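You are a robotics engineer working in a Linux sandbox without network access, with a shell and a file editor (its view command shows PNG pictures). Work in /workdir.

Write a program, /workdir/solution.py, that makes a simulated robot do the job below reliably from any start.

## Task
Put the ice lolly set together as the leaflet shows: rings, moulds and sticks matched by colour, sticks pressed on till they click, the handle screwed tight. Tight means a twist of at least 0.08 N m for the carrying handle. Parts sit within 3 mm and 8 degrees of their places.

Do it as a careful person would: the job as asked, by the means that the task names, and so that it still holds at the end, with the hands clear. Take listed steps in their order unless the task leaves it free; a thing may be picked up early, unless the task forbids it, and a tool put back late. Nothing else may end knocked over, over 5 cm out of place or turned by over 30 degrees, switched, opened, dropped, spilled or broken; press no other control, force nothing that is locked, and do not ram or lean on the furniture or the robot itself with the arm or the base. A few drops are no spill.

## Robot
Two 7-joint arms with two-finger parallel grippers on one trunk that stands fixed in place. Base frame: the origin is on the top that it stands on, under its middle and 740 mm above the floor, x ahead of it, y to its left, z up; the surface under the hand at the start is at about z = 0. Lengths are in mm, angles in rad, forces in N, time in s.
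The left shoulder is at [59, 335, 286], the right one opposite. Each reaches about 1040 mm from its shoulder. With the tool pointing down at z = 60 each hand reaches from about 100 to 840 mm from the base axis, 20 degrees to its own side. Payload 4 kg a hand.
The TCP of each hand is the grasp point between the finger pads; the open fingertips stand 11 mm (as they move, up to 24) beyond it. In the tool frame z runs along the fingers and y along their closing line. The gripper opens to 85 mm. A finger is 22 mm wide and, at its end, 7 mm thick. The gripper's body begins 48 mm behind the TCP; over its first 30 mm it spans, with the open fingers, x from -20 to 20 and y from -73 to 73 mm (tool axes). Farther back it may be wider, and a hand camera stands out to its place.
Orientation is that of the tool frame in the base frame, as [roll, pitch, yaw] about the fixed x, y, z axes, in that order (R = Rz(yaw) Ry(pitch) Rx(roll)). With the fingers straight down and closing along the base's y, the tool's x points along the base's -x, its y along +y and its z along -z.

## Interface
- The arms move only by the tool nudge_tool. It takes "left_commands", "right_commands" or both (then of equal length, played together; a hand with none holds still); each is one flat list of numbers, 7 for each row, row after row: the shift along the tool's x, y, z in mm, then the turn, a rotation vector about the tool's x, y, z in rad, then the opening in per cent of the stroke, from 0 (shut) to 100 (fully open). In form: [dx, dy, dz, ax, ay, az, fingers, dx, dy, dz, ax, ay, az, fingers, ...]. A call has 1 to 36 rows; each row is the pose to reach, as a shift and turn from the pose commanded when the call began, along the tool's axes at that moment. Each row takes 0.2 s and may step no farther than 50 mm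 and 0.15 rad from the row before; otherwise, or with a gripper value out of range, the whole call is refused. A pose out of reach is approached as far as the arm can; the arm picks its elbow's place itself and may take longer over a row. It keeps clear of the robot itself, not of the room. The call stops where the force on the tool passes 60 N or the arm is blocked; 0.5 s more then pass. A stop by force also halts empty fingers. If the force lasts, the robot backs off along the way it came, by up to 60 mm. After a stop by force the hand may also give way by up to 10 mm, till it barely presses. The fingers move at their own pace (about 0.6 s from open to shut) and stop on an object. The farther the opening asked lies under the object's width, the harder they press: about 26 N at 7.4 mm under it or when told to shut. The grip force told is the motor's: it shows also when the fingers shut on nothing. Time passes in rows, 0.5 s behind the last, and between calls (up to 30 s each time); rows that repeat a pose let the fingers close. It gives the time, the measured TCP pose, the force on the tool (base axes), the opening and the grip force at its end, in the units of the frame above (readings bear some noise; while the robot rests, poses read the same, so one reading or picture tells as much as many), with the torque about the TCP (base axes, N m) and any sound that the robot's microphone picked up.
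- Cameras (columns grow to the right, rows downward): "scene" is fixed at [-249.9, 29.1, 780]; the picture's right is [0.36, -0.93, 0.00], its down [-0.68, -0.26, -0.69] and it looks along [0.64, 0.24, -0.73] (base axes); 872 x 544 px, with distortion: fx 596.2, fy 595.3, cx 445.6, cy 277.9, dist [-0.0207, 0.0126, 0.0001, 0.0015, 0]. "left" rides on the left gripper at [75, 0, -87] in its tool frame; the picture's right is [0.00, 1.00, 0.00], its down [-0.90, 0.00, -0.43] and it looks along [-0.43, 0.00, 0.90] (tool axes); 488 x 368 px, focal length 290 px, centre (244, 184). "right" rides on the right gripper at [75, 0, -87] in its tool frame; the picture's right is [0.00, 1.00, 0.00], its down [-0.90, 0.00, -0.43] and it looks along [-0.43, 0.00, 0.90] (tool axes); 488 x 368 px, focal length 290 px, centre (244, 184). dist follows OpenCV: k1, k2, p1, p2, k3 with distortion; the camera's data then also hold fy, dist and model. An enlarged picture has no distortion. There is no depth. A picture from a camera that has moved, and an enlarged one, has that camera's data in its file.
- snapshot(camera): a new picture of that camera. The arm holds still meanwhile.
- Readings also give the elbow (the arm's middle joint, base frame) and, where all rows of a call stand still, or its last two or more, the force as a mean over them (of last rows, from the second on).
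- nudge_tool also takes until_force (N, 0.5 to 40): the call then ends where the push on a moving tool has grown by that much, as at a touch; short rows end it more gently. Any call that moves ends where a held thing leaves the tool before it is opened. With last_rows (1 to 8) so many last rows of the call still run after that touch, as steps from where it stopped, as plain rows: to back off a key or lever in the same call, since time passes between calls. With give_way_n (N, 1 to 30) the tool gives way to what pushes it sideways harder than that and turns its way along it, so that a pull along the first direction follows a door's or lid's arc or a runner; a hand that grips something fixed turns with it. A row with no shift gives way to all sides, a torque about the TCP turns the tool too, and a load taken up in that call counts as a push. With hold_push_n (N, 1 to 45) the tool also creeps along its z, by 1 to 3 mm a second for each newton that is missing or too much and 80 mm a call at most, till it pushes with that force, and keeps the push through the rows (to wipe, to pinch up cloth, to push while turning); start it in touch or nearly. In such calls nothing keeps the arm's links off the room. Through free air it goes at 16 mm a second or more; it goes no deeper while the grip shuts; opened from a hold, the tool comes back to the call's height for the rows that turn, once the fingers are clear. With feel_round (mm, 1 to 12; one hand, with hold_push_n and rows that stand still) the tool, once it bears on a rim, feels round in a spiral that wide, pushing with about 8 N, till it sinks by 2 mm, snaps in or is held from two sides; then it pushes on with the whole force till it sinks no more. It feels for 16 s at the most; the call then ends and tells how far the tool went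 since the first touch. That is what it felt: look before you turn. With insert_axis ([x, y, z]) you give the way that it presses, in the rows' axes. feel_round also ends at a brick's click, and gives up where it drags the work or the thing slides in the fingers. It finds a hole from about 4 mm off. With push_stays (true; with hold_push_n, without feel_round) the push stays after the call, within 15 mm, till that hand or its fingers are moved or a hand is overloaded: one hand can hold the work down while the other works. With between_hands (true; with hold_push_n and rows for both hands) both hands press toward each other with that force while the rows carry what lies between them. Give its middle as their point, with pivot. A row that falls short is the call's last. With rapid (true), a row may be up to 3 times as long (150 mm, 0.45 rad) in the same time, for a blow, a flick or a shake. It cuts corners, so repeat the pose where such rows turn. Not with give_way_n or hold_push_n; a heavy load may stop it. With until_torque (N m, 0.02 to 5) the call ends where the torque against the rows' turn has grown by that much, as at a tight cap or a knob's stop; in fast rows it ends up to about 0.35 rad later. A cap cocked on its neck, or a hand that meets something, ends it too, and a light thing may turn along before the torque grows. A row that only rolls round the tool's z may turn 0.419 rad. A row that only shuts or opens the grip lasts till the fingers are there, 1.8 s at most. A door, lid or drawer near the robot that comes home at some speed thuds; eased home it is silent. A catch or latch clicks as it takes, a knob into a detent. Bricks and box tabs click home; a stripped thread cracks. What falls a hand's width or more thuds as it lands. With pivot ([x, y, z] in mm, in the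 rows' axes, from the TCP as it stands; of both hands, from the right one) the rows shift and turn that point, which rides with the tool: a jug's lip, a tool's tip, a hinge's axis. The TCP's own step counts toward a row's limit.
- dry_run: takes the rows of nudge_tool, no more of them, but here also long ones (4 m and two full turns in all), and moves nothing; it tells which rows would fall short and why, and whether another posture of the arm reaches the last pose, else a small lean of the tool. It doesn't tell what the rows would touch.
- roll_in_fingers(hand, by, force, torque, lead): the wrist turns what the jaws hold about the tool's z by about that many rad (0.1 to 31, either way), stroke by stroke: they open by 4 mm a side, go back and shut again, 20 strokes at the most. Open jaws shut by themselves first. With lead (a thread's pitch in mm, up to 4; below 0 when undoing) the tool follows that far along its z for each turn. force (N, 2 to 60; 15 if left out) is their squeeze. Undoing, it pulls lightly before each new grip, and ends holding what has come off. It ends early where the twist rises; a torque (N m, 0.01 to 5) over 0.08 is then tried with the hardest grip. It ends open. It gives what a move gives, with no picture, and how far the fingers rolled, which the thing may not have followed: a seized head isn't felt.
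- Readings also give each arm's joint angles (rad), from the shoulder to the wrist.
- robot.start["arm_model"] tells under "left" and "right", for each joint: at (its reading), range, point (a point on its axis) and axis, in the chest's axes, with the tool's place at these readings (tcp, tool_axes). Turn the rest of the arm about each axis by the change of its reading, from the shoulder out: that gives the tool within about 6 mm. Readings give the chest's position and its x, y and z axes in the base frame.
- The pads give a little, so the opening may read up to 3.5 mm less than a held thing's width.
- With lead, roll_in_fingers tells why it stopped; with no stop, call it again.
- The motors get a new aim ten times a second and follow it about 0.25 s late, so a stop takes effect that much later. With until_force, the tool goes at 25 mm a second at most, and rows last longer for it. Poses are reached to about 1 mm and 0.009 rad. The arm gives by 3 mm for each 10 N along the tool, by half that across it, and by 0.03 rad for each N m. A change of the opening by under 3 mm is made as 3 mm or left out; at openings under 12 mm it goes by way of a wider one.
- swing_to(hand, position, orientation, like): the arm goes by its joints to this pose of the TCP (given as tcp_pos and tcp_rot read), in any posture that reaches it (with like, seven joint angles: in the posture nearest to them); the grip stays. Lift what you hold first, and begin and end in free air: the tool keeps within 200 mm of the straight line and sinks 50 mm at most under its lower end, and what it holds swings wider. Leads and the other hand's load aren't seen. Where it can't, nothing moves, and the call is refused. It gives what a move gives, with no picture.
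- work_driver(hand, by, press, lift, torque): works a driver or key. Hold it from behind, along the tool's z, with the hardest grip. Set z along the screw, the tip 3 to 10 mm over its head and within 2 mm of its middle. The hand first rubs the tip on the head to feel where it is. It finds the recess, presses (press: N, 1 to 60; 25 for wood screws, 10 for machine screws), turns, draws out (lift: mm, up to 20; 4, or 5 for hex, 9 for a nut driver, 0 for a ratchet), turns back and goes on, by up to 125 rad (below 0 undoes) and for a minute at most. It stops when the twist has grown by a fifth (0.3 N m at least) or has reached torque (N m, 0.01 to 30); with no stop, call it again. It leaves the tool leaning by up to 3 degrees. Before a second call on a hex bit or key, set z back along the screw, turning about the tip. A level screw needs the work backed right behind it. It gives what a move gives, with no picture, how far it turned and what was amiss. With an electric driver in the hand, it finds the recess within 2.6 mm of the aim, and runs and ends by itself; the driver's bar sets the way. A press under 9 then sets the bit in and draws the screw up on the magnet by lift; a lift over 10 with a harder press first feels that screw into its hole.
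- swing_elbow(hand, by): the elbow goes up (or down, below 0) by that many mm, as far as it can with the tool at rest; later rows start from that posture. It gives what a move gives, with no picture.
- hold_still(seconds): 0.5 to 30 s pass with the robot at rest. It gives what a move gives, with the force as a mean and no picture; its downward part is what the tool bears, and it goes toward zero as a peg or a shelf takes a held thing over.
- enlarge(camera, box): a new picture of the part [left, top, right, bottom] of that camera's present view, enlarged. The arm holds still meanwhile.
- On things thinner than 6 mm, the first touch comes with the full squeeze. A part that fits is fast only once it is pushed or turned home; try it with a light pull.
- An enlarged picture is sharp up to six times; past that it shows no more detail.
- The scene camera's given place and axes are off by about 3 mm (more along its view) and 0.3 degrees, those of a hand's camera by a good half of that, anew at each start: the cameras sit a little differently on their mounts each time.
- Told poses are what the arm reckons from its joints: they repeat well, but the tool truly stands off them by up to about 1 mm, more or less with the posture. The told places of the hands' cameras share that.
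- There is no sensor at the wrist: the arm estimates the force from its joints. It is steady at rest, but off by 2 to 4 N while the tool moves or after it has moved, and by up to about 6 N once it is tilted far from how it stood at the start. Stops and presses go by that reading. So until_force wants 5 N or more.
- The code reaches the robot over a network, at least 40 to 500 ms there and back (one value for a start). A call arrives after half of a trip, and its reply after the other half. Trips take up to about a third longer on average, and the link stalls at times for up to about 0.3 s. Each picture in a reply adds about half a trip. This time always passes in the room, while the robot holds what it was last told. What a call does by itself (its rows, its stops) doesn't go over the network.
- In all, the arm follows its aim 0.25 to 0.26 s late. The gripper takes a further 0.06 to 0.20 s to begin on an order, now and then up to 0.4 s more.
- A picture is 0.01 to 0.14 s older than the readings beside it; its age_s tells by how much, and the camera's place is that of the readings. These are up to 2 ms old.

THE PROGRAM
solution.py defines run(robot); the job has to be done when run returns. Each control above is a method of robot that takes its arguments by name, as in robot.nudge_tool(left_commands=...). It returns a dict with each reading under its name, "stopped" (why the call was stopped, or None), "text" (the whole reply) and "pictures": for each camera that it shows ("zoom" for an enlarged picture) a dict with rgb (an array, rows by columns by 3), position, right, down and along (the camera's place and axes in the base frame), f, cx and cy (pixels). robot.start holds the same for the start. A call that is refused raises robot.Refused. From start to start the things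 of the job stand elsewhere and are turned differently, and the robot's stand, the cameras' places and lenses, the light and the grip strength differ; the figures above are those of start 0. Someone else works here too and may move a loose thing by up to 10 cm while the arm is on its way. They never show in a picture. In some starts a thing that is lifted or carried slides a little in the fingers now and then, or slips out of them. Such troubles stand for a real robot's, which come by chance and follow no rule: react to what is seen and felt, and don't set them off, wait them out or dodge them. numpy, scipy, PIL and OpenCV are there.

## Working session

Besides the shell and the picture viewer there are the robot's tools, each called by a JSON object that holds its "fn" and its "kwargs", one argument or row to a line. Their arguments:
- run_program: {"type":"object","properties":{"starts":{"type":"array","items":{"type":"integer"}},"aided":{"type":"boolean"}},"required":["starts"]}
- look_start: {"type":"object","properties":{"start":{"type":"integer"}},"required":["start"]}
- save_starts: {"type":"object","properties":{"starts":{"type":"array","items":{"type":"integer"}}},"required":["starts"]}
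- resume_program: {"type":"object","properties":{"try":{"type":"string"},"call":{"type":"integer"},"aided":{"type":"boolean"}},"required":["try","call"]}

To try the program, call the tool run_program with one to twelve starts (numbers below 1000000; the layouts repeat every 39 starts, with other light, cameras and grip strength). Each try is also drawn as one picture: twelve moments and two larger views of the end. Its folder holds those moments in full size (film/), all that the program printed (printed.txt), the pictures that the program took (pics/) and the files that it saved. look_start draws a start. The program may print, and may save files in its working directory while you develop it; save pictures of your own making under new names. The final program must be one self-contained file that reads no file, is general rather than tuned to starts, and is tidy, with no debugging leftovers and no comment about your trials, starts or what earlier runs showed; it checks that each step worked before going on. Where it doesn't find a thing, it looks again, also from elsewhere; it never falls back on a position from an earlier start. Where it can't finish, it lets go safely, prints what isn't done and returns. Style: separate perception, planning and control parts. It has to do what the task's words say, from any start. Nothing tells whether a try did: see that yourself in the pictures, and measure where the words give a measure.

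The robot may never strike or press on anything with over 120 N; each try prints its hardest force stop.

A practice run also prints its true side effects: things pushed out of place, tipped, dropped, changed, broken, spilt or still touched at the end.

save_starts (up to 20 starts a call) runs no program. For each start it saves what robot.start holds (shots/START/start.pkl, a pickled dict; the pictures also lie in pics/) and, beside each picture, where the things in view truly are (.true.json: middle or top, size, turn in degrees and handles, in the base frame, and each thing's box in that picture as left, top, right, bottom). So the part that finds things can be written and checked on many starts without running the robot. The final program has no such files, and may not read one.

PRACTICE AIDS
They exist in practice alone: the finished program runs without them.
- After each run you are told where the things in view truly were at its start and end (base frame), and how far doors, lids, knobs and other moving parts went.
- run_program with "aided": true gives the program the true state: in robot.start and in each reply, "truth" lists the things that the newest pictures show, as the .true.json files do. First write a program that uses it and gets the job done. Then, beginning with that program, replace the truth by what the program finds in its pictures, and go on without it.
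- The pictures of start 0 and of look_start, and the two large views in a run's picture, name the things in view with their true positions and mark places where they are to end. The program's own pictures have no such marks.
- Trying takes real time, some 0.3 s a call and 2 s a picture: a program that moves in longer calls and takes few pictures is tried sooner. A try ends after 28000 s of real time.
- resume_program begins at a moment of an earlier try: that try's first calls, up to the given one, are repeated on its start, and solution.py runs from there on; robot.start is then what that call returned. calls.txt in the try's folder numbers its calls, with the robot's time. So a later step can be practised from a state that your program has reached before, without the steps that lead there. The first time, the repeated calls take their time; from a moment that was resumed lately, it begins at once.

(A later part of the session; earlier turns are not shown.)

```bash
cd /workdir && cat src/00_head* src/10_shapes* src/20_view*
```

```text
"""Puts the ice lolly set together: moulds into the rings, sticks onto the moulds, handle onto the stud.

The file runs from the bottom layer up: geometry, shapes, perception, planning, control, the job.
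Lengths are in mm, angles in rad, forces in N, torques in N m; places are in the robot's base frame.
"""
import itertools
from contextlib import contextmanager
from dataclasses import dataclass, replace
from functools import cache, cached_property
from typing import NamedTuple

import cv2
import numpy as np
from scipy import ndimage
from scipy.sparse.csgraph import dijkstra
from scipy.spatial.transform import Rotation

HANDS = ("left", "right")
COLOURS = ("blue", "green", "red")
X, Y, UP = np.eye(3)


# ======================================================================================
# Geometry
# ======================================================================================

def norm(v):
    return np.linalg.norm(v, axis=-1)


def unit(v):
    v = np.asarray(v, float)
    return v / np.maximum(norm(v), 1e-9)[..., None]


def wrap(angle):
    return (angle + np.pi) % (2 * np.pi) - np.pi


def ramp(value, zero, one):
    return np.clip((value - zero) / (one - zero), 0, 1)


def heading(angle):
    """Level unit vector(s) at this angle from the base's x."""
    return np.stack([np.cos(angle), np.sin(angle), np.zeros_like(angle, dtype=float)], -1)


def turn(axis, angle):
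    """Rotation matrices about one unit axis, for one angle or an array of them."""
    k = np.array([[0, -axis[2], axis[1]], [axis[2], 0, -axis[0]], [-axis[1], axis[0], 0]], float)
    angle = np.asarray(angle, float)[..., None, None]
    return np.eye(3) + np.sin(angle) * k + (1 - np.cos(angle)) * (k @ k)


def from_rotvec(v):
    return Rotation.from_rotvec(v).as_matrix()


def to_rotvec(rot):
    return Rotation.from_matrix(rot).as_rotvec()


def angle_between(a, b):
    return float(np.arccos(np.clip(unit(a) @ unit(b), -1, 1)))


def rotation_onto(a, b):
    """The smallest rotation that takes direction a to direction b."""
    return from_rotvec(unit(np.cross(a, b)) * angle_between(a, b))


def frame_about(axis):
    """Frame(s) whose z is this axis and whose y is level."""
    side = unit(np.cross(UP, axis) + 1e-6 * Y)
    return np.stack([np.cross(side, axis), side, axis], -1)


def pointing_down(yaw):
    """Tool axes with the fingers straight down and the camera's side towards this yaw."""
    return np.column_stack([heading(yaw), np.cross(-UP, heading(yaw)), -UP])


@dataclass
class Pose:
    """A place and axes; both may carry a leading batch dimension."""
    pos: np.ndarray
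    rot: np.ndarray

    def __getitem__(self, index):
        return Pose(self.pos[index], self.rot[index])

    def __matmul__(self, other):
        return Pose(self.pos + (self.rot @ other.pos[..., None])[..., 0], self.rot @ other.rot)

    def inverse(self):
        back = np.swapaxes(self.rot, -1, -2)
        return Pose(-(back @ self.pos[..., None])[..., 0], back)

    def apply(self, points):
        """Points (K, 3) given in these axes, in the outer frame: (..., K, 3)."""
        return points @ np.swapaxes(self.rot, -1, -2) + self.pos[..., None, :]

    def local(self, points):
        """Points of the outer frame in these axes."""
        return (points - self.pos) @ self.rot

    def local_columns(self, points):
        """As local, but quicker for many points (3, N) of single precision."""
        return np.float32(self.rot.T) @ (points - np.float32(self.pos)[:, None])

    def shifted(self, by):
        return Pose(self.pos + by, self.rot)

    def backed(self, by):
        """Drawn back along its own z."""
        return Pose(self.pos - by * self.rot[..., 2], self.rot)


ORIGIN = Pose(np.zeros(3), np.eye(3))


def flat_pose(x, y, yaw):
    return Pose(np.stack([x, y, np.zeros_like(x, dtype=float)], -1), turn(UP, yaw))


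def axial_pose(foot, axis=UP):
    return Pose(np.asarray(foot, float), frame_about(unit(axis)))


# ======================================================================================
# Solids. Each tells its distance from points (3, N), and its outline as seen from an eye:
# points on it, with outward normals that stand square to the line of sight.
# ======================================================================================

OUTLINE_STEP = 2.5


@dataclass(eq=False)
class Box:
    """Its outline is that of its +z face."""
    pose: Pose
    half: np.ndarray
    tint: str = "pale"

    @classmethod
    def spanning(cls, low, high, frame=ORIGIN, tint="pale"):
        low, high = np.array(low, float), np.array(high, float)
        return cls(frame @ ORIGIN.shifted((low + high) / 2), (high - low) / 2, tint)

    @property
    def bounds(self):
        return self.pose.pos, norm(self.half)

    def distance(self, points):
        over = np.abs(self.pose.local_columns(points)) - self.half[:, None].astype(np.float32)
        return np.sqrt((np.maximum(over, 0) ** 2).sum(0)) + np.minimum(over.max(0), 0)

    def corners(self):
        return self.pose.apply(self.half * list(itertools.product((-1, 1), repeat=3)))

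    def outline(self, eye):
        points, normals = [], []
        for out, along in ((X, Y), (-X, Y), (Y, X), (-Y, X)):
            span = self.half @ along
            edge = self.half * (out + UP) + np.arange(4 - span, span - 3, 2 * OUTLINE_STEP)[:, None] * along
            normal = unit(np.cross(along, edge - self.pose.local(eye)))
            points.append(edge)
            normals.append(normal * np.sign(normal @ out)[:, None])
        return self.pose.apply(np.vstack(points)), np.vstack(normals) @ self.pose.rot.T


class Profile:
    """The side view of a turned body: corners (height, radius) from its foot to its top."""

    CELL, BORDER = 0.25, 30.0

    def __init__(self, *corners):
        self.corners = np.array([(corners[0][0], 0), *corners, (corners[-1][0], 0)], float)
        self.length, self.radius = self.corners.max(0)
        heights = np.arange(-self.BORDER, self.length + self.BORDER, self.CELL)[:, None]
        inside = np.arange(0, self.radius + self.BORDER, self.CELL) < self.radius_at(heights)
        self.field = self.CELL * (ndimage.distance_transform_edt(~inside) - ndimage.distance_transform_edt(inside))
        self.field -= np.sign(self.field) * self.CELL / 2

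    def radius_at(self, height):
        return np.interp(height, *self.corners.T, left=0, right=0)

    def distance(self, height, radius):
        row, column = (height + self.BORDER) / self.CELL, radius / self.CELL
        near_row, near_column = np.clip(row, 0, len(self.field) - 1), np.minimum(column, self.field.shape[1] - 1)
        beyond = self.CELL * np.sqrt((row - near_row) ** 2 + (column - near_column) ** 2)
        return self.field[(near_row + 0.5).astype(int), (near_column + 0.5).astype(int)] + beyond

    @cached_property
    def slopes(self):
        """The outward normal of each side, as its angle above the level."""
        rise, spread = np.diff(self.corners, axis=0).T
        return np.arctan2(-spread, rise)

    @cached_property
    def rims(self):
        """Samples round the corners: height, radius, azimuth, and the range of their normals' slopes."""
        return np.array([(height, radius, azimuth, low, high)
                         for (height, radius), low, high in zip(self.corners[1:], self.slopes, self.slopes[1:])
                         for azimuth in np.linspace(0, 2 * np.pi, int(2 * np.pi * radius / OUTLINE_STEP), False)]).T

    @cached_property
    def flanks(self):
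        """Samples along the sides: height, radius and their normals' slope."""
        return np.array([(*(a + (b - a) * (height - a[0]) / (b[0] - a[0])), slope)
                         for a, b, slope in zip(self.corners, self.corners[1:], self.slopes)
                         for height in np.arange(a[0] + 1, b[0], OUTLINE_STEP)]).T

    def outline(self, eye):
        height, radius, slope = self.flanks
        facing = (radius + np.tan(slope) * (height - eye[2])) / max(np.hypot(*eye[:2]), 1e-6)
        edge_on = np.abs(facing) < 1
        samples = [np.array([height[edge_on], radius[edge_on],
                             np.arctan2(eye[1], eye[0]) + side * np.arccos(facing[edge_on]), slope[edge_on]])
                   for side in (-1, 1)]
        height, radius, azimuth, low, high = self.rims
        slope = np.arctan((heading(azimuth) @ eye - radius) / (height - eye[2] + 1e-6))
        samples.append(np.array([height, radius, azimuth, slope])[:, (low <= slope) & (slope <= high)])
        height, radius, azimuth, slope = np.hstack(samples)[..., None]
        out = heading(azimuth[:, 0])
        return radius * out + height * UP, np.cos(slope) * out + np.sin(slope) * UP


@dataclass(eq=False)
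class Turned:
    pose: Pose
    profile: Profile
    tint: str = "pale"

    @property
    def bounds(self):
        half = self.profile.length / 2
        return self.pose.pos + half * self.pose.rot[:, 2], np.hypot(half, self.profile.radius)

    def distance(self, points):
        x, y, z = self.pose.local_columns(points)
        return self.profile.distance(z, np.sqrt(x * x + y * y))

    def outline(self, eye):
        points, normals = self.profile.outline(self.pose.local(eye))
        return self.pose.apply(points), normals @ self.pose.rot.T


@dataclass(eq=False)
class Balls:
    centres: np.ndarray
    radii: np.ndarray
    tint = None

    @cached_property
    def bounds(self):
        middle = self.centres.mean(0)
        return middle, (norm(self.centres - middle) + self.radii).max()

    def distance(self, points):
        squares = (points ** 2).sum(0) - 2 * self.centres @ points + (self.centres ** 2).sum(-1)[:, None]
        return (np.sqrt(np.maximum(squares, 0)) - self.radii[:, None]).min(0)


def gaps(solids, centres, radii=0.0, far=40.0):
    """The gap from each sphere (..., 3) to the nearest solid, capped at far."""
    points = np.ascontiguousarray(centres.reshape(-1, 3).T, np.float32)
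    sizes = np.broadcast_to(np.float32(radii), centres.shape[:-1]).ravel()
    gap = np.full(len(sizes), far, np.float32)
    if len(sizes):
        low, high, largest, squares = points.min(1), points.max(1), sizes.max(), (points ** 2).sum(0)
        for solid in solids:
            middle, reach = solid.bounds
            within = reach + far + largest
            if norm(middle - np.clip(middle, low, high)) < within:
                near = slice(None) if reach > 200 else np.flatnonzero(
                    squares - np.float32(2 * middle) @ points < np.float32(within ** 2 - middle @ middle))
                gap[near] = np.minimum(gap[near], solid.distance(points[:, near]) - sizes[near])
    return gap.reshape(centres.shape[:-1])


# ======================================================================================
# The shapes of the set, of the things round it and of the robot
# ======================================================================================

PROFILES = {
    "mould": Profile((0, 12.7), (1.5, 14.2), (30, 14.2), (62, 17.9), (78, 17.9)),
    "stick": Profile((0, 2.8), (2, 4.25), (49, 4.25), (49, 14.6), (53, 14.6), (53, 20.5), (55.5, 21), (57.5, 20.4),
                     (58, 7.5), (92, 7.5), (95, 4.6)),
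    "handle": Profile((0, 10), (16, 10), (34, 7), (105, 7), (111, 15.6), (127, 15.6), (132, 12)),
}
COUNTS = {"mould": 2, "stick": 2, "handle": 1}    # of each colour
STAND_FLOOR, RING_TOP, BOSS_TOP, STUD_TOP = 10.0, 36.0, 30.0, 44.0
RING_COLOURS = ("red", "green", "blue") * 2       # anticlockwise from the stand's own x
RING_FLOORS = 60 * heading(np.arange(6) * np.pi / 3) + STAND_FLOOR * UP
RING = Profile((0, 19), (RING_TOP - STAND_FLOOR, 19))
STICK_SEAT = 25.0                                 # a clicked stick's foot above its mould's foot
THREAD_START, THREAD_PITCH = 35.0, 1.25           # the handle's foot where it meets the thread


def panel(foot, top, width, tint):
    """A card that leans from a foot line to a top line, both along x; its +z face is on the -y side."""
    foot, top = np.array(foot, float), np.array(top, float)
    slope = unit(top - foot)
    frame = Pose(foot, np.column_stack([X, slope, np.cross(X, slope)]))
    return Box.spanning((-width / 2, 0, -4), (width / 2, norm(top - foot), 0), frame, tint)


# Solids without a tint are kept clear of, but not looked for.
FIXTURES = {
    "stand": [Turned(ORIGIN, Profile((0, 88), (STAND_FLOOR, 88))),
              Turned(ORIGIN, Profile((0, 12), (BOSS_TOP, 10), (BOSS_TOP, 4), (STUD_TOP, 4)), None),
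              *(Turned(axial_pose(floor), RING, colour) for floor, colour in zip(RING_FLOORS, RING_COLOURS))],
    "leaflet": [panel((0, -96.5, 1), (0, 58.5, 265), 420, "pale"), panel((0, 92.5, 0), (0, 58.5, 262), 420, None)],
    "stick board": [Box.spanning((-100, -115, 0), (100, 115, 8)),
                    *(Box.spanning((x - 17, -100, 8), (x + 17, 100, 60)) for x in (0, -70)),
                    Box.spanning((62, -4, 8), (70, 4, 22), tint=None)],
    "mould board": [Box.spanning((-72, -110, 8), (72, 110, 24)), Box.spanning((-75, -115, 0), (75, 115, 8))],
}
# The holes and pegs that hold a part upright: where its foot stands, and how far it must rise to come free.
SOCKETS = {
    ("mould", "mould board"): (np.array([(x, y, 8) for x in (-36, 36) for y in (-70, 0, 70)], float), 16.0),
    ("stick", "stick board"): (np.array([(x, y, 11) for x in (-70, 0) for y in (-70, 0, 70)], float), 49.0),
    ("handle", "stick board"): (np.array([(66, 0, 8)], float), 14.0),
    ("mould", "stand"): (RING_FLOORS, RING_TOP - STAND_FLOOR),
    ("stick", "stand"): (RING_FLOORS + STICK_SEAT * UP, 53.0),
    ("handle", "stand"): (np.array([BOSS_TOP * UP]), STUD_TOP - BOSS_TOP),
}


@dataclass(eq=False)
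class Thing:
    """A fixture or a part; a part's z runs along it, from its foot."""
    kind: str
    colour: str
    pose: Pose
    support: float = 0.0          # the share of its outline that the pictures bear out
    load: tuple = ()              # parts that move with a fixture, in its frame

    @property
    def name(self):
        return f"{self.colour} {self.kind}" if self.colour in COLOURS else self.kind

    @property
    def length(self):
        return PROFILES[self.kind].length if self.kind in PROFILES else 0.0

    @property
    def axis(self):
        return self.pose.rot[:, 2]

    def at(self, height):
        return self.pose.pos + np.multiply.outer(height, self.axis)

    @property
    def middle(self):
        return self.at(self.length / 2)

    def placed(self, pose):
        return replace(self, pose=pose)

    def carried(self, by):
        """The thing as it stands when the frame that it is given in has this pose."""
        return self.placed(by @ self.pose)

    def offset_from(self, other):
        """How far apart two estimates of a thing are, at their worst."""
        if self.kind in PROFILES:
            ends = np.array([0, self.length])
            return norm(self.at(ends) - other.at(ends)).max()
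        return norm(self.pose.apply(RING_FLOORS) - other.pose.apply(RING_FLOORS)).max()

    @cached_property
    def solids(self):
        if self.kind in PROFILES:
            return [Turned(self.pose, PROFILES[self.kind], self.colour)]
        return [replace(solid, pose=self.pose @ solid.pose) for solid in FIXTURES[self.kind] + solids_of(self.load)]

    def skin(self):
        return self.pose.apply(skin_points(self.kind))


@cache
def skin_points(kind):
    """Points all over a part's surface, in its own frame."""
    profile = PROFILES[kind]
    heights = np.arange(4, profile.length, 8.0)
    rings = [*profile.corners[1:-1], *zip(heights, profile.radius_at(heights))]
    return np.vstack([radius * heading(np.linspace(0, 2 * np.pi, int(radius / 2) + 4, False)) + height * UP
                      for height, radius in rings])


def sockets(kind, fixture):
    return fixture.pose.apply(SOCKETS.get((kind, fixture.kind), [np.zeros((0, 3))])[0])


def holder_of(part, fixtures):
    """The fixture in whose socket a part stands, or None."""
    for fixture in fixtures:
        if part.axis[2] > 0.93 and (norm((sockets(part.kind, fixture) - part.pose.pos) * (1, 1, 0.6)) < 8).any():
            return fixture
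    return None


def solids_of(things):
    return [solid for thing in things for solid in thing.solids]


TABLE = Box.spanning((-2000, -2000, -400), (2000, 2000, 0), tint=None)
# The mast between the arms: its foot, bracket and pole.
MAST = [Turned(ORIGIN, Profile((0, 48), (70, 48)), None), Box.spanning((-50, -30, 70), (84, 30, 118), tint=None),
        Box.spanning((-30, -30, 0), (30, 30, 900), axial_pose((10, 0, 100), (-0.18, 0, 1)), None)]
COLUMN = Profile((0, 54), (336, 54))              # an arm's fixed first link

STROKE = 85.0


def fingertip(width):
    """How far the fingertips stand beyond the TCP at this opening."""
    return float(np.interp(width, (0, 17, 38, 60, 85), (24, 23.5, 22, 18.5, 11)))


def finger_balls(width):
    """Spheres (x, y, z, radius in the tool frame) that fill the finger on the +y side, and its linkage."""
    tip, pad = fingertip(width), width / 2
    knuckle = np.array([pad + 22, tip - 50])
    crank = np.array([np.interp(width, (0, 38, 85), (53, 60, 62)), np.interp(width, (0, 38, 85), (-63, -73, -87))])
    finger = [(x, pad + 3, tip - 3, 3.3) for x in (-7.7, 0, 7.7)]
    finger += [(x, pad + y, tip - 1, 1.2) for x in (-9.8, 9.8) for y in (1.2, 5.3)]
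    finger += [(x, pad + 3, tip - z, 3) for x in (-8, 8) for z in (9, 16, 23, 30)]
    finger += [(x, pad + 7, tip - z, 7) for x in (-3, 3) for z in (12, 22, 32)]
    linkage = [(x, pad + 9, tip - 44, 9) for x in (-6, 6)]
    linkage += [(x, *(knuckle + (crank - knuckle) * t), 8.5) for x in (-6, 6) for t in (0, 0.33, 0.67, 1)]
    linkage += [(x, (pad + 7) * (1 - t) + 13 * t, (tip - 44) * (1 - t) - 78 * t, 8) for x in (-12, 12) for t in (0.25, 0.6)]
    return np.array(finger), np.array(linkage)


@cache
def gripper_balls(width):
    """Spheres that fill the gripper, its camera and the wrist, in the tool frame: centres and radii."""
    finger = np.vstack(finger_balls(width))
    rows = [*finger, *finger * (1, -1, 1, 1), (0, 0, -67, 20), (0, -23, -85, 21), (0, 23, -85, 21)]
    rows += [(*(26 * heading(a)[:2]), -115, 15) for a in np.arange(8) * np.pi / 4]
    rows += [(0, 0, z, 41) for z in (-140, -170, -200, -230)] + [(0, 0, z, 48) for z in (-265, -305)]
    rows += [(-42, 0, -96, 19), (-42, 0, -110, 19), (82, 0, -100, 20), (54, 0, -114, 9)]
    rows += [(62, y, -152, 15) for y in (-33, -11, 11, 33)] + [(42, y, -152, 15) for y in (-33, 33)]
    rows = np.array(rows, float)
    return rows[:, :3], rows[:, 3]


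# ======================================================================================
# Perception: pictures
# ======================================================================================

TINTS = (*COLOURS, "pale")


def chroma(rgb):
    """Two measures that shade hardly changes: red against green, and how bluish a pixel is.

    Wood, card and white plastic differ in the second alone."""
    red, green, blue = cv2.split(np.log(cv2.GaussianBlur(rgb, (0, 0), 0.7) + 6))
    return red - green + 0.47 * (blue - green), blue - green


class Eye:
    """What is learnt about a hand's camera: how it sees the table's wood, and how it sits on its mount."""

    def __init__(self):
        self.wood = None
        self.mount = ORIGIN

    def balance(self, views):
        measures = np.array([chroma(view.rgb[:len(view.rgb) * 3 // 5]) for view in views])
        self.wood = float(np.median(measures[:, 0])), float(np.percentile(measures[:, 1], 35))


class View:
    """One picture of a hand's camera."""

    def __init__(self, picture, eye, tool, width):
        self.eye, self.rgb = eye, picture["rgb"].astype(np.float32)
        axes = np.column_stack([picture[name] for name in ("right", "down", "along")])
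        self.told = Pose(np.array(picture["position"], float), Rotation.from_matrix(axes).as_matrix())
        self.focal, self.centre = picture["f"], np.array([picture["cx"], picture["cy"]]) - 0.5
        self.open = self.beside_fingers(tool, width)

    @property
    def camera(self):
        return self.told @ self.eye.mount

    def project(self, points):
        local = self.camera.local(points)
        return self.centre + self.focal * local[..., :2] / np.maximum(local[..., 2:], 1)

    def beside_fingers(self, tool, width):
        """The pixels that the hand's own fingers don't hide."""
        mask = np.ones(self.rgb.shape[:2], np.float32)
        corners = np.array(list(itertools.product((-1, 1), repeat=3)))
        for balls in finger_balls(width):
            points = (balls[:, None, :3] + (balls[:, None, 3:] + 0.7) * corners).reshape(-1, 3)
            for side in (1, -1):
                self.blank(mask, tool.apply(points * (1, side, 1)))
        return mask

    def blank(self, mask, points):
        """Sets the mask to 0 where the hull of these points is."""
        if len(points):
            cv2.fillConvexPoly(mask, cv2.convexHull(np.clip(self.project(points), -2e4, 2e4).astype(np.int32)), 0)

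    def hide(self, part):
        """Leaves out the pixels of a part that was in the fingers."""
        circle = heading(np.arange(12) * np.pi / 6)
        rings = [(radius + 1.5) * circle + height * UP for height, radius in PROFILES[part.kind].corners]
        for pair in zip(rings, rings[1:]):
            self.blank(self.open, part.pose.apply(np.vstack(pair)))

    @cached_property
    def tints(self):
        """How much each pixel has of each tint. Pale runs from the table's wood, at 0, to white, at 1."""
        ruddy, bluish = (measure - wood for measure, wood in zip(chroma(self.rgb), self.eye.wood))
        light = np.log(cv2.GaussianBlur(self.rgb[..., 1], (0, 0), 0.7) + 6)
        dark = np.clip(np.median(light[:len(light) * 3 // 5]) - light, 0, 0.8)
        blue = ramp(bluish + 0.3 * dark, 0.44, 0.66) * ramp(ruddy, 0.2, 0.1)      # its flanks mirror the wood
        green = ramp(ruddy, -0.08, -0.32) * ramp(bluish, 0.55, 0.35)
        red = ramp(ruddy, 0.08, 0.3)
        pale = np.clip(bluish / 0.4, -0.2, 1) * np.maximum(1 - blue - green - red, 0)
        return np.dstack([blue, green, red, pale]).astype(np.float32)

    def sample(self, image, points):
        """The image's values at points (N, K, 3); 0 outside it."""
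        return cv2.remap(image, self.project(points).astype(np.float32), None, cv2.INTER_LINEAR)

    def covers(self, points):
        return self.sample(self.open, points[None])[0] > 0.99


# ======================================================================================
# Perception: fitting shapes to the edges in pictures
# ======================================================================================

@dataclass
class Edges:
    """Points on a thing's outline, and how far along their normals one picture has the edge."""
    points: np.ndarray
    normals: np.ndarray
    offsets: np.ndarray
    contrasts: np.ndarray
    pixel: float                  # a pixel's size at the thing


def open_outline(solid, view, others):
    """The part of a solid's outline that is in the picture, isn't hidden and has another tint behind it."""
    eye = view.camera.pos
    points, normals = solid.outline(eye)
    keep = view.covers(points) if len(points) else np.zeros(0, bool)
    points, normals = points[keep], normals[keep]
    starts, sights = (points + 0.9 * normals)[:, None], unit(points - eye)[:, None]
    before = starts - sights * np.geomspace(3, 240, 40)[:, None]
    keep = gaps([other for other in others if other is not solid], before, far=1).min(-1, initial=1) > 0.3
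    alike = [other for other in others if other is not solid and other.tint == solid.tint != "pale"]
    if isinstance(solid, Turned):
        along = starts + sights * np.sinh(np.linspace(-2, 2, 51))[:, None] * 25
        keep &= gaps([solid, *alike], along, far=1).min(-1, initial=1) > 0.3
    return points[keep], normals[keep]


def find_edges(solid, view, others, reach):
    """Looks up to reach mm to either side of the outline for a step from the solid's tint to another."""
    points, normals = open_outline(solid, view, others)
    if len(points) < 3:
        return None
    pixel = np.median(view.camera.local(points)[:, 2]) / view.focal
    step = max(pixel / 2, reach / 16)
    count = int(reach / step) + 2
    offsets = np.arange(-count - 4, count + 5) * step
    probes = points[:, None] + offsets[:, None] * normals[:, None]
    tint, rgb = view.sample(view.tints, probes)[..., TINTS.index(solid.tint)], view.sample(view.rgb, probes)
    contrast = np.clip((tint[:, :-8] - tint[:, 8:]) * (3 if solid.tint == "pale" else 1), 0, 1)
    steepness = norm(rgb[:, 5:-3] - rgb[:, 3:-5])
    in_view = view.sample(view.open, probes)
    merit = steepness * contrast * (1 - 0.4 * (offsets[4:-4] / offsets[-5]) ** 2) * in_view[:, :-8] * in_view[:, 8:]
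    rows, best = np.arange(len(points)), merit[:, 1:-1].argmax(1) + 1
    low, peak, high = (steepness[rows, best + k] for k in (-1, 0, 1))
    shift = np.clip((high - low) / np.maximum(2 * (2 * peak - low - high), 1e-3), -1, 1)
    return Edges(points, normals, offsets[best + 4] + shift * step, contrast[rows, best], pixel)


def twist_rows(edges, about, axes):
    """How each edge point moves along its normal with a shift and a turn about a point, in these axes."""
    return np.hstack([edges.normals @ axes, np.cross(edges.points - about, edges.normals) @ axes])


def twisted(pose, twist, about, axes):
    spin = from_rotvec(axes @ twist[3:])
    return Pose(about + spin @ (pose.pos - about) + axes @ twist[:3], spin @ pose.rot)


# How far a first estimate may be off: shifts and turns, one standard deviation each.
LOOSE = np.array([10, 10, 10, 0.3, 0.3, 0.3])
ON_THE_TABLE = np.array([10, 10, 0.15, 1e-4, 1e-4, 0.1])
CLOSE_UP_FIXTURE = np.array([10, 10, 0.5, 0.002, 0.002, 0.1])
CLOSE_UP_STANDING = np.array([6, 6, 0.7, 0.015, 0.015, 0.015])
CLOSE_UP_LYING = np.array([6, 6, 1.2, 0.04, 0.04, 0.1])
IN_THE_FINGERS = np.array([3, 0.8, 2, 0.015, 0.06, 0.02])         # in the tool's axes
MOUNT = np.array([1.2, 1.2, 1.8, 0.003, 0.003, 0.003])


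def fit(things, views, around=(), reaches=(7, 4, 2.5), spread=None, axes=ORIGIN.rot, eyes=()):
    """The things, moved until their outlines lie on the pictures' edges.

    around are the solids that may hide them. The mounts of the eyes named are set right as well."""
    spreads = [(LOOSE if thing.kind in PROFILES else ON_THE_TABLE) if spread is None else spread for thing in things]
    stiffness = np.concatenate(spreads + [MOUNT] * len(eyes)) ** -2.0
    moved = np.zeros(len(stiffness))
    for reach in reaches:
        others, found = [*around, *solids_of(things)], []
        for (index, thing), view in itertools.product(enumerate(things), views):
            for edges in filter(None, (find_edges(solid, view, others, reach) for solid in thing.solids if solid.tint)):
                rows = np.zeros((len(edges.points), len(things) + len(eyes), 6))
                rows[:, index] = twist_rows(edges, thing.middle, axes)
                if view.eye in eyes:
                    rows[:, len(things) + eyes.index(view.eye)] = -twist_rows(edges, view.camera.pos, view.camera.rot)
                found.append((rows.reshape(len(rows), -1), edges.offsets, edges.contrasts,
                              np.full(len(rows), 0.3 + 0.7 * edges.pixel), np.full(len(rows), index)))
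        if not found:
            return [replace(thing, support=0.0) for thing in things]
        rows, offsets, contrasts, noise, owners = map(np.concatenate, zip(*found))
        change = np.zeros(len(moved))
        for tolerance in np.geomspace(reach / 1.5, reach / 5, 6):
            weights = contrasts / noise ** 2 / (1 + ((offsets - rows @ change) / tolerance) ** 2) ** 2
            change = np.linalg.solve(rows.T @ (rows * weights[:, None]) + np.diag(stiffness),
                                     rows.T @ (weights * offsets) - stiffness * moved)
        moved += change
        borne_out = (np.abs(offsets - rows @ change) < 0.4 + 1.1 * noise) * ramp(contrasts, 0.1, 0.4)
        twists = change.reshape(-1, 6)
        things = [replace(thing, pose=twisted(thing.pose, twist, thing.middle, axes),
                          support=borne_out[owners == index].sum() / ((owners == index).sum() + 8))
                  for (index, thing), twist in zip(enumerate(things), twists)]
        for eye, twist in zip(eyes, twists[len(things):]):
            eye.mount = eye.mount @ Pose(twist[:3], from_rotvec(twist[3:]))
    return things
```

```bash
cd /workdir && cat src/30_find* src/35_scene* src/40_kin*
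```

```text
# ======================================================================================
# Perception: finding things in a set of pictures
# ======================================================================================

SURE = 0.7                        # the support from which on a part isn't looked for any more


class Volume:
    """For each cell of the space over the table, the mean of the tints that the pictures show there."""

    LOW, HIGH, CELL = np.array([-20.0, -440, 0]), np.array([800.0, 720, 176]), 4.0

    def __init__(self, views, fixtures=()):
        self.shape = ((self.HIGH - self.LOW) / self.CELL).astype(int)
        self.values = np.zeros((*self.shape[[2, 1, 0]], len(TINTS)), np.float32)
        blocks = [solid.corners() for solid in solids_of(fixtures) if isinstance(solid, Box)]
        images = [without_white(view, fixtures) for view in views]
        self.seen = np.full(self.values.shape[:3], 0.5, np.float32)
        for layer, (values, seen) in enumerate(zip(self.values, self.seen)):
            for view, image in zip(views, images):
                tints, weight = self.layer(view, image, layer * self.CELL, blocks)
                values += tints * weight[..., None]
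                seen += weight
            values /= seen[..., None]

    def layer(self, view, image, z, blocks):
        """A picture's tints laid on the level z, and where it sees that level past the blocks."""
        camera, size = view.camera, tuple(self.shape[:2])
        lens = np.array([[view.focal, 0, view.centre[0]], [0, view.focal, view.centre[1]], [0, 0, 1]])
        warp = lens @ camera.rot.T @ np.column_stack([self.CELL * X, self.CELL * Y, self.LOW + z * UP - camera.pos])
        tints, weight = (cv2.warpPerspective(source, warp, size, flags=cv2.INTER_LINEAR | cv2.WARP_INVERSE_MAP)
                         for source in (image, view.open))
        weight *= warp[2, 0] * np.arange(size[0]) + warp[2, 1] * np.arange(size[1])[:, None] + warp[2, 2] > 0
        for corners in blocks:
            above = part_above(corners, z + 1)
            if len(above) and above[:, 2].max() < camera.pos[2] - 20:
                shadow = camera.pos + (above - camera.pos) * (camera.pos[2] - z) / (camera.pos[2] - above[:, 2:])
                cells = np.round((shadow - self.LOW)[:, :2] / self.CELL).astype(np.int32)
                cv2.fillConvexPoly(weight, cv2.convexHull(cells), 0)
        return tints, weight

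    def read(self, points, tints):
        cells = np.clip(((points - self.LOW) / self.CELL + 0.5).astype(int), 0, self.shape - 1)
        return self.values[cells[..., 2], cells[..., 1], cells[..., 0], tints]

    def places(self, chosen):
        """The places of the cells chosen by a mask that begins at the table."""
        return self.LOW + self.CELL * np.argwhere(chosen)[:, ::-1]


def without_white(view, fixtures):
    """A picture's tints, less the white of the leaflet and the stand."""
    keep = np.ones(view.open.shape, np.float32)
    for fixture in fixtures:
        if fixture.kind in ("leaflet", "stand"):
            points = fixture.solids[0].outline(view.camera.pos)[0]
            view.blank(keep, points[view.camera.local(points)[:, 2] > 20])
    return np.dstack([view.tints[..., :-1], view.tints[..., -1] * cv2.erode(keep, np.ones((5, 5)))])


def part_above(corners, z):
    """Points whose hull is the part of a convex body that lies above the level z."""
    high, low = corners[corners[:, 2] > z], corners[corners[:, 2] <= z]
    share = (high[:, None, 2:] - z) / (high[:, None, 2:] - low[:, 2:])
    return np.vstack([high, (high[:, None] + share * (low - high[:, None])).reshape(-1, 3)])


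def distinct(things, apart, most):
    kept = []
    for thing in things:
        if all(thing.offset_from(other) > apart for other in kept):
            kept.append(thing)
            if len(kept) == most:
                break
    return kept


def propose_fixture(kind, volume, taken):
    """Likely places of a fixture: where its outline has its tints just inside, and not just outside."""
    probes = []
    for solid in FIXTURES[kind]:
        if solid.tint:
            points, normals = solid.outline(1e4 * UP)
            step = 1.0 if solid.tint in COLOURS else 0.3 if "board" in kind else 0.6
            probes += [(point - 3 * normal, point + 5 * normal, TINTS.index(solid.tint), step)
                       for point, normal in zip(points, normals) if point[2] < 150]
    inside, outside, tints, steps = map(np.array, zip(*probes[::len(probes) // 70]))
    border, (width, height) = 60, volume.shape[:2]
    layer = cache(lambda z, tint: np.pad(volume.values[z, ..., tint], border, "edge"))
    best, yaws = np.zeros((2, height, width), np.float32)
    for yaw in np.arange(0, 2 * np.pi, np.radians(2 if kind == "leaflet" else 3)):
        cells = np.round(np.array([inside, outside]) @ turn(UP, yaw).T / volume.CELL).astype(int) + (border, border, 0)
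        score = np.zeros_like(best)
        for (x, y, z), (u, v, _), tint, step in zip(*cells, tints, steps):
            rise = layer(z, tint)[y:y + height, x:x + width] - layer(z, tint)[v:v + height, u:u + width]
            score += np.clip(rise / np.float32(step), -0.3, 1)
        yaws[score > best] = yaw
        best = np.maximum(best, score)
    peaks = np.argwhere(best == ndimage.maximum_filter(best, 7))
    peaks = sorted(peaks, key=lambda peak: -best[tuple(peak)])[:60]
    things = [Thing(kind, "pale", flat_pose(*(volume.LOW[:2] + volume.CELL * np.array([x, y])), yaws[y, x]),
                    best[y, x] / len(tints)) for y, x in peaks]
    return [thing for thing in things if gaps(taken, thing.pose.apply(inside * 0.85 + UP)).min() > 0][:4]


@cache
def part_template(kind):
    """Points about a part's middle, for each of its slices: five within it, then one on either side."""
    profile = PROFILES[kind]
    heights = np.array([*np.linspace(4, profile.length - 4, 9), *([54, 55, 56] if kind == "stick" else [])])
    radii = profile.radius_at(heights)[:, None, None]
    within, beside = np.array([0 * X, X, -X, Y, -Y]) * (radii - 4), np.array([Y, -Y]) * (radii + 6)
    return np.concatenate([within, beside], 1) + (heights[:, None, None] - profile.length / 2) * UP


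def best_of_each_region(states, scores, count):
    regions = np.round(states[:, :2] / 40) @ (1000, 1)
    order = np.lexsort((-scores, regions))
    chosen = order[np.arange(len(order)) - np.searchsorted(regions[order], regions[order]) < count]
    chosen = chosen[np.argsort(-scores[chosen])[:1500]]
    return states[chosen], scores[chosen]


def propose_parts(kind, colour, volume, fixtures, solids, rng):
    """Likely poses of parts of one kind and colour: first those in the fixtures' sockets, then the loose ones.

    Random poses (middle and axis) walk uphill, towards having the tint within them and not beside them."""
    template, half = part_template(kind), PROFILES[kind].length / 2
    places = volume.places(volume.values[..., TINTS.index(colour)] > 0.4)
    places = places[(gaps(solids, places, far=9) > (8 if colour == "pale" else 2)) & (places[:, 2] < 130)]
    if not len(places):
        return []

    def score(states):
        points = axial_pose(states[:, :3], states[:, 3:]).apply(template.reshape(-1, 3))
        tints = volume.read(points, TINTS.index(colour)).reshape(len(states), -1, 7)
        return (tints[..., :5].mean(-1) - (1.0 if colour == "pale" else 0.5) * tints[..., 5:].max(-1)).mean(-1)

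    count = 80000 if colour == "pale" else 16000
    states = np.hstack([rng.choice(places, count) + rng.normal(0, 4, (count, 3)), unit(rng.normal(size=(count, 3)))])
    states, scores = best_of_each_region(states, np.concatenate([*map(score, np.split(states, 16))]), 25)
    for step in np.geomspace(5, 0.7, 50):
        tried = states + step * np.array([1, 1, 1, 0.04, 0.04, 0.04]) * rng.standard_normal(states.shape)
        tried_scores = score(tried)
        better = tried_scores > scores
        states[better], scores[better] = tried[better], tried_scores[better]
    states, scores = best_of_each_region(states, scores, 8)
    upright = np.array([(*(foot + half * UP), *UP) for fixture in fixtures for foot in sockets(kind, fixture)])
    likely = [*(upright[(score(upright) > 0.2) | (kind == "handle")] if len(upright) else []), *states[scores > 0.25 * scores[0]]]
    return distinct((Thing(kind, colour, axial_pose(state[:3] - half * unit(state[3:]), state[3:]))
                     for state in likely), 18, 50)


def find_fixtures(views, eyes):
    """The fixtures that the pictures show, by kind. The stand, found first, sets the cameras' mounts right."""
    volume, found = Volume(views), {}
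    for kind in FIXTURES:
        taken, best, merit = solids_of(found.values()), None, 0.0
        for guess in propose_fixture(kind, volume, taken):
            if guess.support + 0.65 > merit:
                thing, = fit([guess], views, taken, reaches=(10, 7, 4, 2.5))
                if guess.support + thing.support > merit and thing.support > 0.3:
                    best, merit = thing, guess.support + thing.support
        if best:
            found[kind], = fit([best], views, taken, reaches=(4, 2.5), eyes=eyes if kind == "stand" else ())
    return found


def rivals(a, b):
    """Whether two parts claim the same room; a stick may stand in a mould, and a part on the stand."""
    if {a.kind, b.kind} == {"mould", "stick"}:
        mould, stick = (a, b) if a.kind == "mould" else (b, a)
        if mould.axis @ stick.axis > 0.9 and norm(stick.at(53) - mould.at(mould.length)) < 14:
            return False
    return any((gaps(one.solids, other.skin(), far=1) < -1.5).mean() > 0.06 for one, other in ((a, b), (b, a)))


def pick_out(candidates):
    """The best borne-out parts, no more than the set has of each, and no two in the same room."""
    parts = []
    for part in sorted(candidates, key=lambda part: -part.support):
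        wanted = sum(other.name == part.name for other in parts) < COUNTS[part.kind]
        if wanted and part.support > 0.3 and not any(rivals(part, other) for other in parts):
            parts.append(part)
    return parts


def sunk(part, fixtures, solids):
    """How deep a part that stands in no socket reaches into the solids."""
    return 0.0 if holder_of(part, fixtures) else -gaps(solids, part.skin(), far=1).min()


def settled(part, fixtures, solids):
    """The part, moved a little up or down till it just bears on what is under it."""
    holder = holder_of(part, fixtures)
    if holder and holder.kind == "stand":
        return part
    if holder:
        return part.placed(part.pose.shifted((sockets(part.kind, holder)[0] - part.pose.pos) * UP))
    lifts = np.arange(-4, 4.1, 0.5)
    free = gaps(solids, part.skin() + lifts[:, None, None] * UP, far=2).min(-1) > -0.3
    return part.placed(part.pose.shifted(lifts[free.argmax()] * UP)) if free[-1] and not free[0] else part


def flipped(part):
    """The part turned end for end; a stick's disc stays where it is."""
    return part.placed(axial_pose(part.at(111 if part.kind == "stick" else part.length), -part.axis))


def find_parts(views, volume, fixtures, solids, known):
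    """The parts that the pictures show among these fixtures and other solids; known parts are tried first."""
    solids, rng = [*solids, *solids_of(fixtures)], np.random.default_rng(0)
    candidates = [part for part in (fit(known, views, solids) if known else []) if part.support > SURE - 0.15]
    for colour, kind in [*itertools.product(COLOURS[::-1], ("mould", "stick")), ("pale", "handle")]:
        tries = 12
        for guess in propose_parts(kind, colour, volume, fixtures, solids, rng):
            sure = [part for part in pick_out(candidates) if part.support > SURE]
            if not tries or sum(part.name == guess.name for part in sure) == COUNTS[kind]:
                break
            if sunk(guess, fixtures, solids) > 13 or any(rivals(guess, part) for part in sure):
                continue
            tries -= 1
            fitted = fit([guess], views, solids + solids_of(sure), reaches=(9, 6, 4, 2.5))
            if fitted[0].support > 0.3 and not holder_of(fitted[0], fixtures):
                fitted += fit([flipped(fitted[0])], views, solids + solids_of(sure), reaches=(9, 6, 4, 2.5))
            candidates += [part for part in fitted if sunk(part, fixtures, solids) < 4.5]
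    return pick_out(candidates)


def find_wall(volume, leaflet):
    """The wall behind the leaflet: it begins at the line where the table's wood gives way to a paler tint."""
    along, across = np.arange(-800, 800, 8.0)[:, None], np.arange(90, 320, 4.0)[:, None, None]
    best, wall = -np.inf, None
    for skew in np.radians(np.arange(-20, 21)):
        frame = leaflet.pose @ Pose(np.zeros(3), turn(UP, skew))
        pale = volume.read(frame.apply(along * X + across * Y), TINTS.index("pale")).mean(-1)
        steps = pale[4:] - pale[:-4]
        if steps.max() > best:
            best, start = steps.max(), across[steps.argmax()].item()
            wall = Box.spanning((-1500, start, 0), (1500, start + 300, 1500), frame, None)
    return wall


def find_bare_table(volume):
    """Places on a coarse grid where there is nothing but the table's wood for 90 mm round."""
    bare = (np.abs(volume.values[0]).sum(-1) < 0.3) & (volume.seen[0] > 1)
    roomy = ndimage.distance_transform_edt(np.pad(bare, 1))[1:-1, 1:-1] * volume.CELL > 90
    grid = np.zeros_like(roomy)
    grid[::5, ::5] = True
    return volume.places((roomy & grid)[None])


def find_clutter(volume, solids):
    """Balls round the broad patches of colour on the table that are none of these solids."""
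    patches = ndimage.binary_opening(volume.values[0, ..., :len(COLOURS)].max(-1) > 0.7, iterations=4)
    places = volume.places(patches[None])[::10]
    places = places[gaps(solids, places, far=60) > 50]
    return [Balls(places + 15 * UP, np.full(len(places), 35.0))] if len(places) else []


# ======================================================================================
# Perception: the scene as far as it is known
# ======================================================================================

SEEN = 0.45                       # the support from which on a close picture is taken to show a thing
TALLEST = 280.0                   # nothing on the table reaches higher


class Seat(NamedTuple):
    """A place on the stand: for a mould or a stick at one of the rings, or for the handle."""
    kind: str
    index: int = 0

    @property
    def colour(self):
        return "pale" if self.kind == "handle" else RING_COLOURS[self.index]


SEATS = [*(Seat(kind, ring) for kind in ("mould", "stick") for ring in range(6)), Seat("handle")]


class Scene:
    """The fixtures, the parts that are in no hand, and the surroundings."""

    def __init__(self, columns):
        self.robot = [*MAST, *columns]
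        self.fixtures, self.parts = {}, []
        self.surroundings = [replace(TABLE, pose=TABLE.pose.shifted(TALLEST * UP))]       # till it has been seen
        self.bare = np.zeros((0, 3))

    @property
    def stand(self):
        return self.fixtures["stand"]

    def solids(self, *without):
        things = [thing for thing in (*self.fixtures.values(), *self.parts) if thing not in without]
        return [*self.surroundings, *self.robot, *solids_of(things)]

    def seated(self, seat):
        """The part as it is to stand in a seat."""
        return Thing(seat.kind, seat.colour, axial_pose(sockets(seat.kind, self.stand)[seat.index]))

    def seat_of(self, part):
        if holder_of(part, [self.stand]):
            seat = Seat(part.kind, int(norm(sockets(part.kind, self.stand) - part.pose.pos).argmin()))
            return seat if seat.colour == part.colour else None
        return None

    def occupants(self):
        return {seat: part for part in self.parts if (seat := self.seat_of(part))}

    def loose(self):
        return [part for part in self.parts if not self.seat_of(part)]

    def settled(self, part, instead_of):
        return settled(part, self.fixtures.values(), self.solids(instead_of))

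    def revise(self, old, new):
        self.parts[self.parts.index(old)] = new

    def move_stand(self, stand):
        """Takes the stand, with all that it carries, to be as newly found."""
        change = stand.pose @ self.stand.pose.inverse()
        for part in self.occupants().values():
            self.revise(part, part.carried(change))
        self.fixtures["stand"] = replace(stand, load=())

    def check_part(self, part, views, around=()):
        """Fits a part to close pictures and returns it as they have it, or None if they don't show it."""
        spread = CLOSE_UP_STANDING if part.axis[2] > 0.99 else CLOSE_UP_LYING
        found, = fit([part], views, [*self.solids(part), *around], reaches=(9, 6, 4, 2), spread=spread)
        if found.support < SEEN:
            return None
        found = self.settled(found, part)
        self.revise(part, found)
        return found

    def check_stand(self, views, around=()):
        """Fits the stand and its load to close pictures; tells whether they show it."""
        occupants = self.occupants()
        load = tuple(self.seated(seat).carried(self.stand.pose.inverse()) for seat in occupants if seat.kind != "handle")
        stand, = fit([replace(self.stand, load=load)], views, [*self.solids(self.stand, *occupants.values()), *around],
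                     reaches=(8, 5, 3, 2), spread=CLOSE_UP_FIXTURE)
        if stand.support > SEEN:
            self.move_stand(stand)
        return stand.support > SEEN

    def take_in(self, views, eyes):
        """Finds everything anew in pictures of the whole table; tells whether they show the fixtures."""
        found = find_fixtures(views, eyes)
        if "stand" in found and "stand" in self.fixtures:
            stand = found.pop("stand")
            if stand.pose.rot[:, 0] @ self.stand.pose.rot[:, 0] < 0:       # it looks the same from opposite sides
                stand = stand.placed(Pose(stand.pose.pos, stand.pose.rot @ turn(UP, np.pi)))
            self.move_stand(stand)
        self.fixtures.update(found)
        if len(self.fixtures) < len(FIXTURES):
            return False
        fixtures = list(self.fixtures.values())
        volume = Volume(views, fixtures)
        parts = find_parts(views, volume, fixtures, [TABLE, *self.robot], self.parts)
        things = fit([*fixtures, *parts], views, self.robot, reaches=(3, 2), eyes=eyes)
        self.fixtures, self.parts = dict(zip(self.fixtures, things)), things[len(fixtures):]
        self.parts = [self.settled(part, part) for part in self.parts]
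        self.surroundings = [TABLE, find_wall(volume, self.fixtures["leaflet"]),
                             *find_clutter(volume, [*self.robot, *solids_of(things)])]
        self.bare = find_bare_table(volume)
        return True


def check_held(held, view, tool):
    """Fits the part in the fingers to a picture taken at this tool pose; returns it in the tool frame, or None."""
    best = None
    for slide, pivot in itertools.product((0, 9, -9, 18, -18), (0, 0.25, -0.25, 0.5, -0.5)):
        guess = held.placed(held.pose.shifted(slide * held.axis)).carried(tool @ Pose(np.zeros(3), turn(Y, pivot)))
        found, = fit([guess], [view], reaches=(8, 5, 3, 1.5), spread=IN_THE_FINGERS, axes=tool.rot)
        if best is None or found.support > best.support + 0.05:
            best = found
        if best.support > SURE:
            break
    return best.carried(tool.inverse()) if best.support > SEEN else None


# ======================================================================================
# Planning: kinematics
# ======================================================================================

class Kinematics:
    """One arm as the robot describes it; joint vectors may be stacked along a first axis."""

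    SWIVELS = np.radians([0, 20, -20, 40, -40, 60, -60])          # of the elbow, from its highest place
    AWKWARDNESS = np.tile(1.5 * SWIVELS ** 2, 2)                  # of each of postures()

    def __init__(self, model, chest):
        self.reference = np.array(model["at"])
        self.limits = np.array(model["range"])
        self.limits[0] = np.clip(self.limits[0], -2.4, 2.4)       # the arm isn't to swing round behind the robot
        self.points = chest.apply(np.array(model["point"]))
        self.axes = unit(np.array(model["axis"]) @ chest.rot.T)
        axes = Rotation.from_matrix(np.array(model["tool_axes"]).T).as_matrix()
        self.tool = chest @ Pose(np.array(model["tcp"]), axes)
        tool, points, axes = self.chain(np.zeros((1, 7)))
        self.signs = np.sign(axes[0].sum(-1))
        self.roll_sign = np.sign(axes[0, 6] @ tool.rot[0, :, 2])
        self.upright_tool = tool.rot[0]
        self.shoulder = np.array([*points[0, 0, :2], points[0, 1, 2]])
        self.column = Turned(axial_pose(self.shoulder * (1, 1, 0)), COLUMN, None)
        self.upper, self.fore, self.wrist = np.diff([*points[0, 1::2, 2], tool.pos[0, 2]])

    def chain(self, q):
        """The tool's poses, and a point and the direction of each joint's axis."""
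        rot, shift = np.broadcast_to(np.eye(3), (len(q), 3, 3)), np.zeros((len(q), 3))
        points, axes = [], []
        for point, axis, angle in zip(self.points, self.axes, (q - self.reference).T):
            points.append(rot @ point + shift)
            axes.append(rot @ axis)
            rot = rot @ turn(axis, angle)
            shift = points[-1] - rot @ point
        return Pose(shift, rot) @ self.tool, np.stack(points, 1), np.stack(axes, 1)

    def forward(self, q):
        return self.chain(np.atleast_2d(q))[0][0]

    def room(self, q):
        """How far the tightest joint is from its stop; a straight elbow counts as a stop too."""
        room = np.minimum(q - self.limits[:, 0], self.limits[:, 1] - q)
        room[..., 3] = np.minimum(room[..., 3] + 0.08, (q[..., 3] - 0.25) * 0.8)
        return room.min(-1)

    def postures(self, tool):
        """Nearly exact joint solutions (N, M, 7) for tool poses (N), and which of them exist (N, M)."""
        reach = tool.pos - self.wrist * tool.rot[..., 2] - self.shoulder
        span = norm(reach)[:, None]
        bend = (span ** 2 - self.upper ** 2 - self.fore ** 2) / (2 * self.upper * self.fore)
        along = unit(reach)[:, None]
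        above = unit(UP - along * along[..., 2:])
        out = np.cos(self.SWIVELS)[:, None] * above + np.sin(self.SWIVELS)[:, None] * np.cross(along, above)
        lean = np.clip((span ** 2 + self.upper ** 2 - self.fore ** 2) / (2 * span * self.upper), -1, 1)[..., None]
        upper = lean * along + np.sqrt(1 - lean ** 2) * out
        a1, a2 = np.arctan2(upper[..., 1], upper[..., 0]), np.arccos(np.clip(upper[..., 2], -1, 1))
        rot = turn(UP, a1) @ turn(Y, a2)
        fore = np.einsum("nmji,nmj->nmi", rot, reach[:, None] - self.upper * upper)
        a3 = np.arctan2(fore[..., 1], fore[..., 0])
        a4 = np.broadcast_to(np.arccos(np.clip(bend, -1, 1)), a3.shape)
        rest = np.swapaxes(rot @ turn(UP, a3) @ turn(Y, a4), -1, -2) @ (tool.rot @ self.upright_tool.T)[:, None]
        a5, a6 = np.arctan2(rest[..., 1, 2], rest[..., 0, 2]), np.arccos(np.clip(rest[..., 2, 2], -1, 1))
        a7 = np.arctan2(rest[..., 2, 1], -rest[..., 2, 0])
        over = np.abs(a3) > np.pi / 2             # the upper arm leans back, past the upright
        a1, a2, a3 = a1 + np.pi * over, np.where(over, -a2, a2), a3 + np.pi * over
        q = np.concatenate([np.stack([a1, a2, a3, a4, *wrist], -1)
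                            for wrist in ((a5, a6, a7), (a5 + np.pi, -a6, a7 + np.pi))], 1)
        q = wrap(q * self.signs)
        return q, (np.abs(bend) < 1) & (self.room(q) > 0)

    def solve(self, tool, q, rounds=8):
        """Joints for a tool pose by least motion from q, or None where they don't get there."""
        q = np.array(q, float)
        for _ in range(rounds):
            now, points, axes = self.chain(q[None])
            error = np.concatenate([(tool.pos - now.pos[0]) / 300, to_rotvec(tool.rot @ now.rot[0].T)])
            if norm(error) < 1e-3:
                return q
            jacobian = np.hstack([np.cross(axes[0], now.pos - points[0]) / 300, axes[0]]).T
            step = jacobian.T @ np.linalg.solve(jacobian @ jacobian.T + 1e-4 * np.eye(6), error)
            q += step * min(1, 0.4 / np.abs(step).max())
        return None

    def balls(self, q):
        """Spheres that fill the upper arm (five), the forearm (five) and, roughly, the hand (three)."""
        tool, points, _ = self.chain(q)
        t = np.linspace(0.2, 1, 5)[:, None]
        shoulder, elbow, wrist = (points[:, i, None] for i in (1, 3, 5))
        centres = [shoulder + t * (elbow - shoulder), elbow + t * (wrist - elbow),
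                   tool.apply(np.array([(0, 0, -215), (25, 0, -125), (0, 0, -35)]))]
        return np.concatenate(centres, 1), np.array([62.0] * 5 + [56, 52, 50, 50, 54] + [52, 80, 65])

    def body(self, q):
        """The arm in one posture, as a solid."""
        centres, radii = self.balls(q[None])
        return Balls(centres[0], radii)
```

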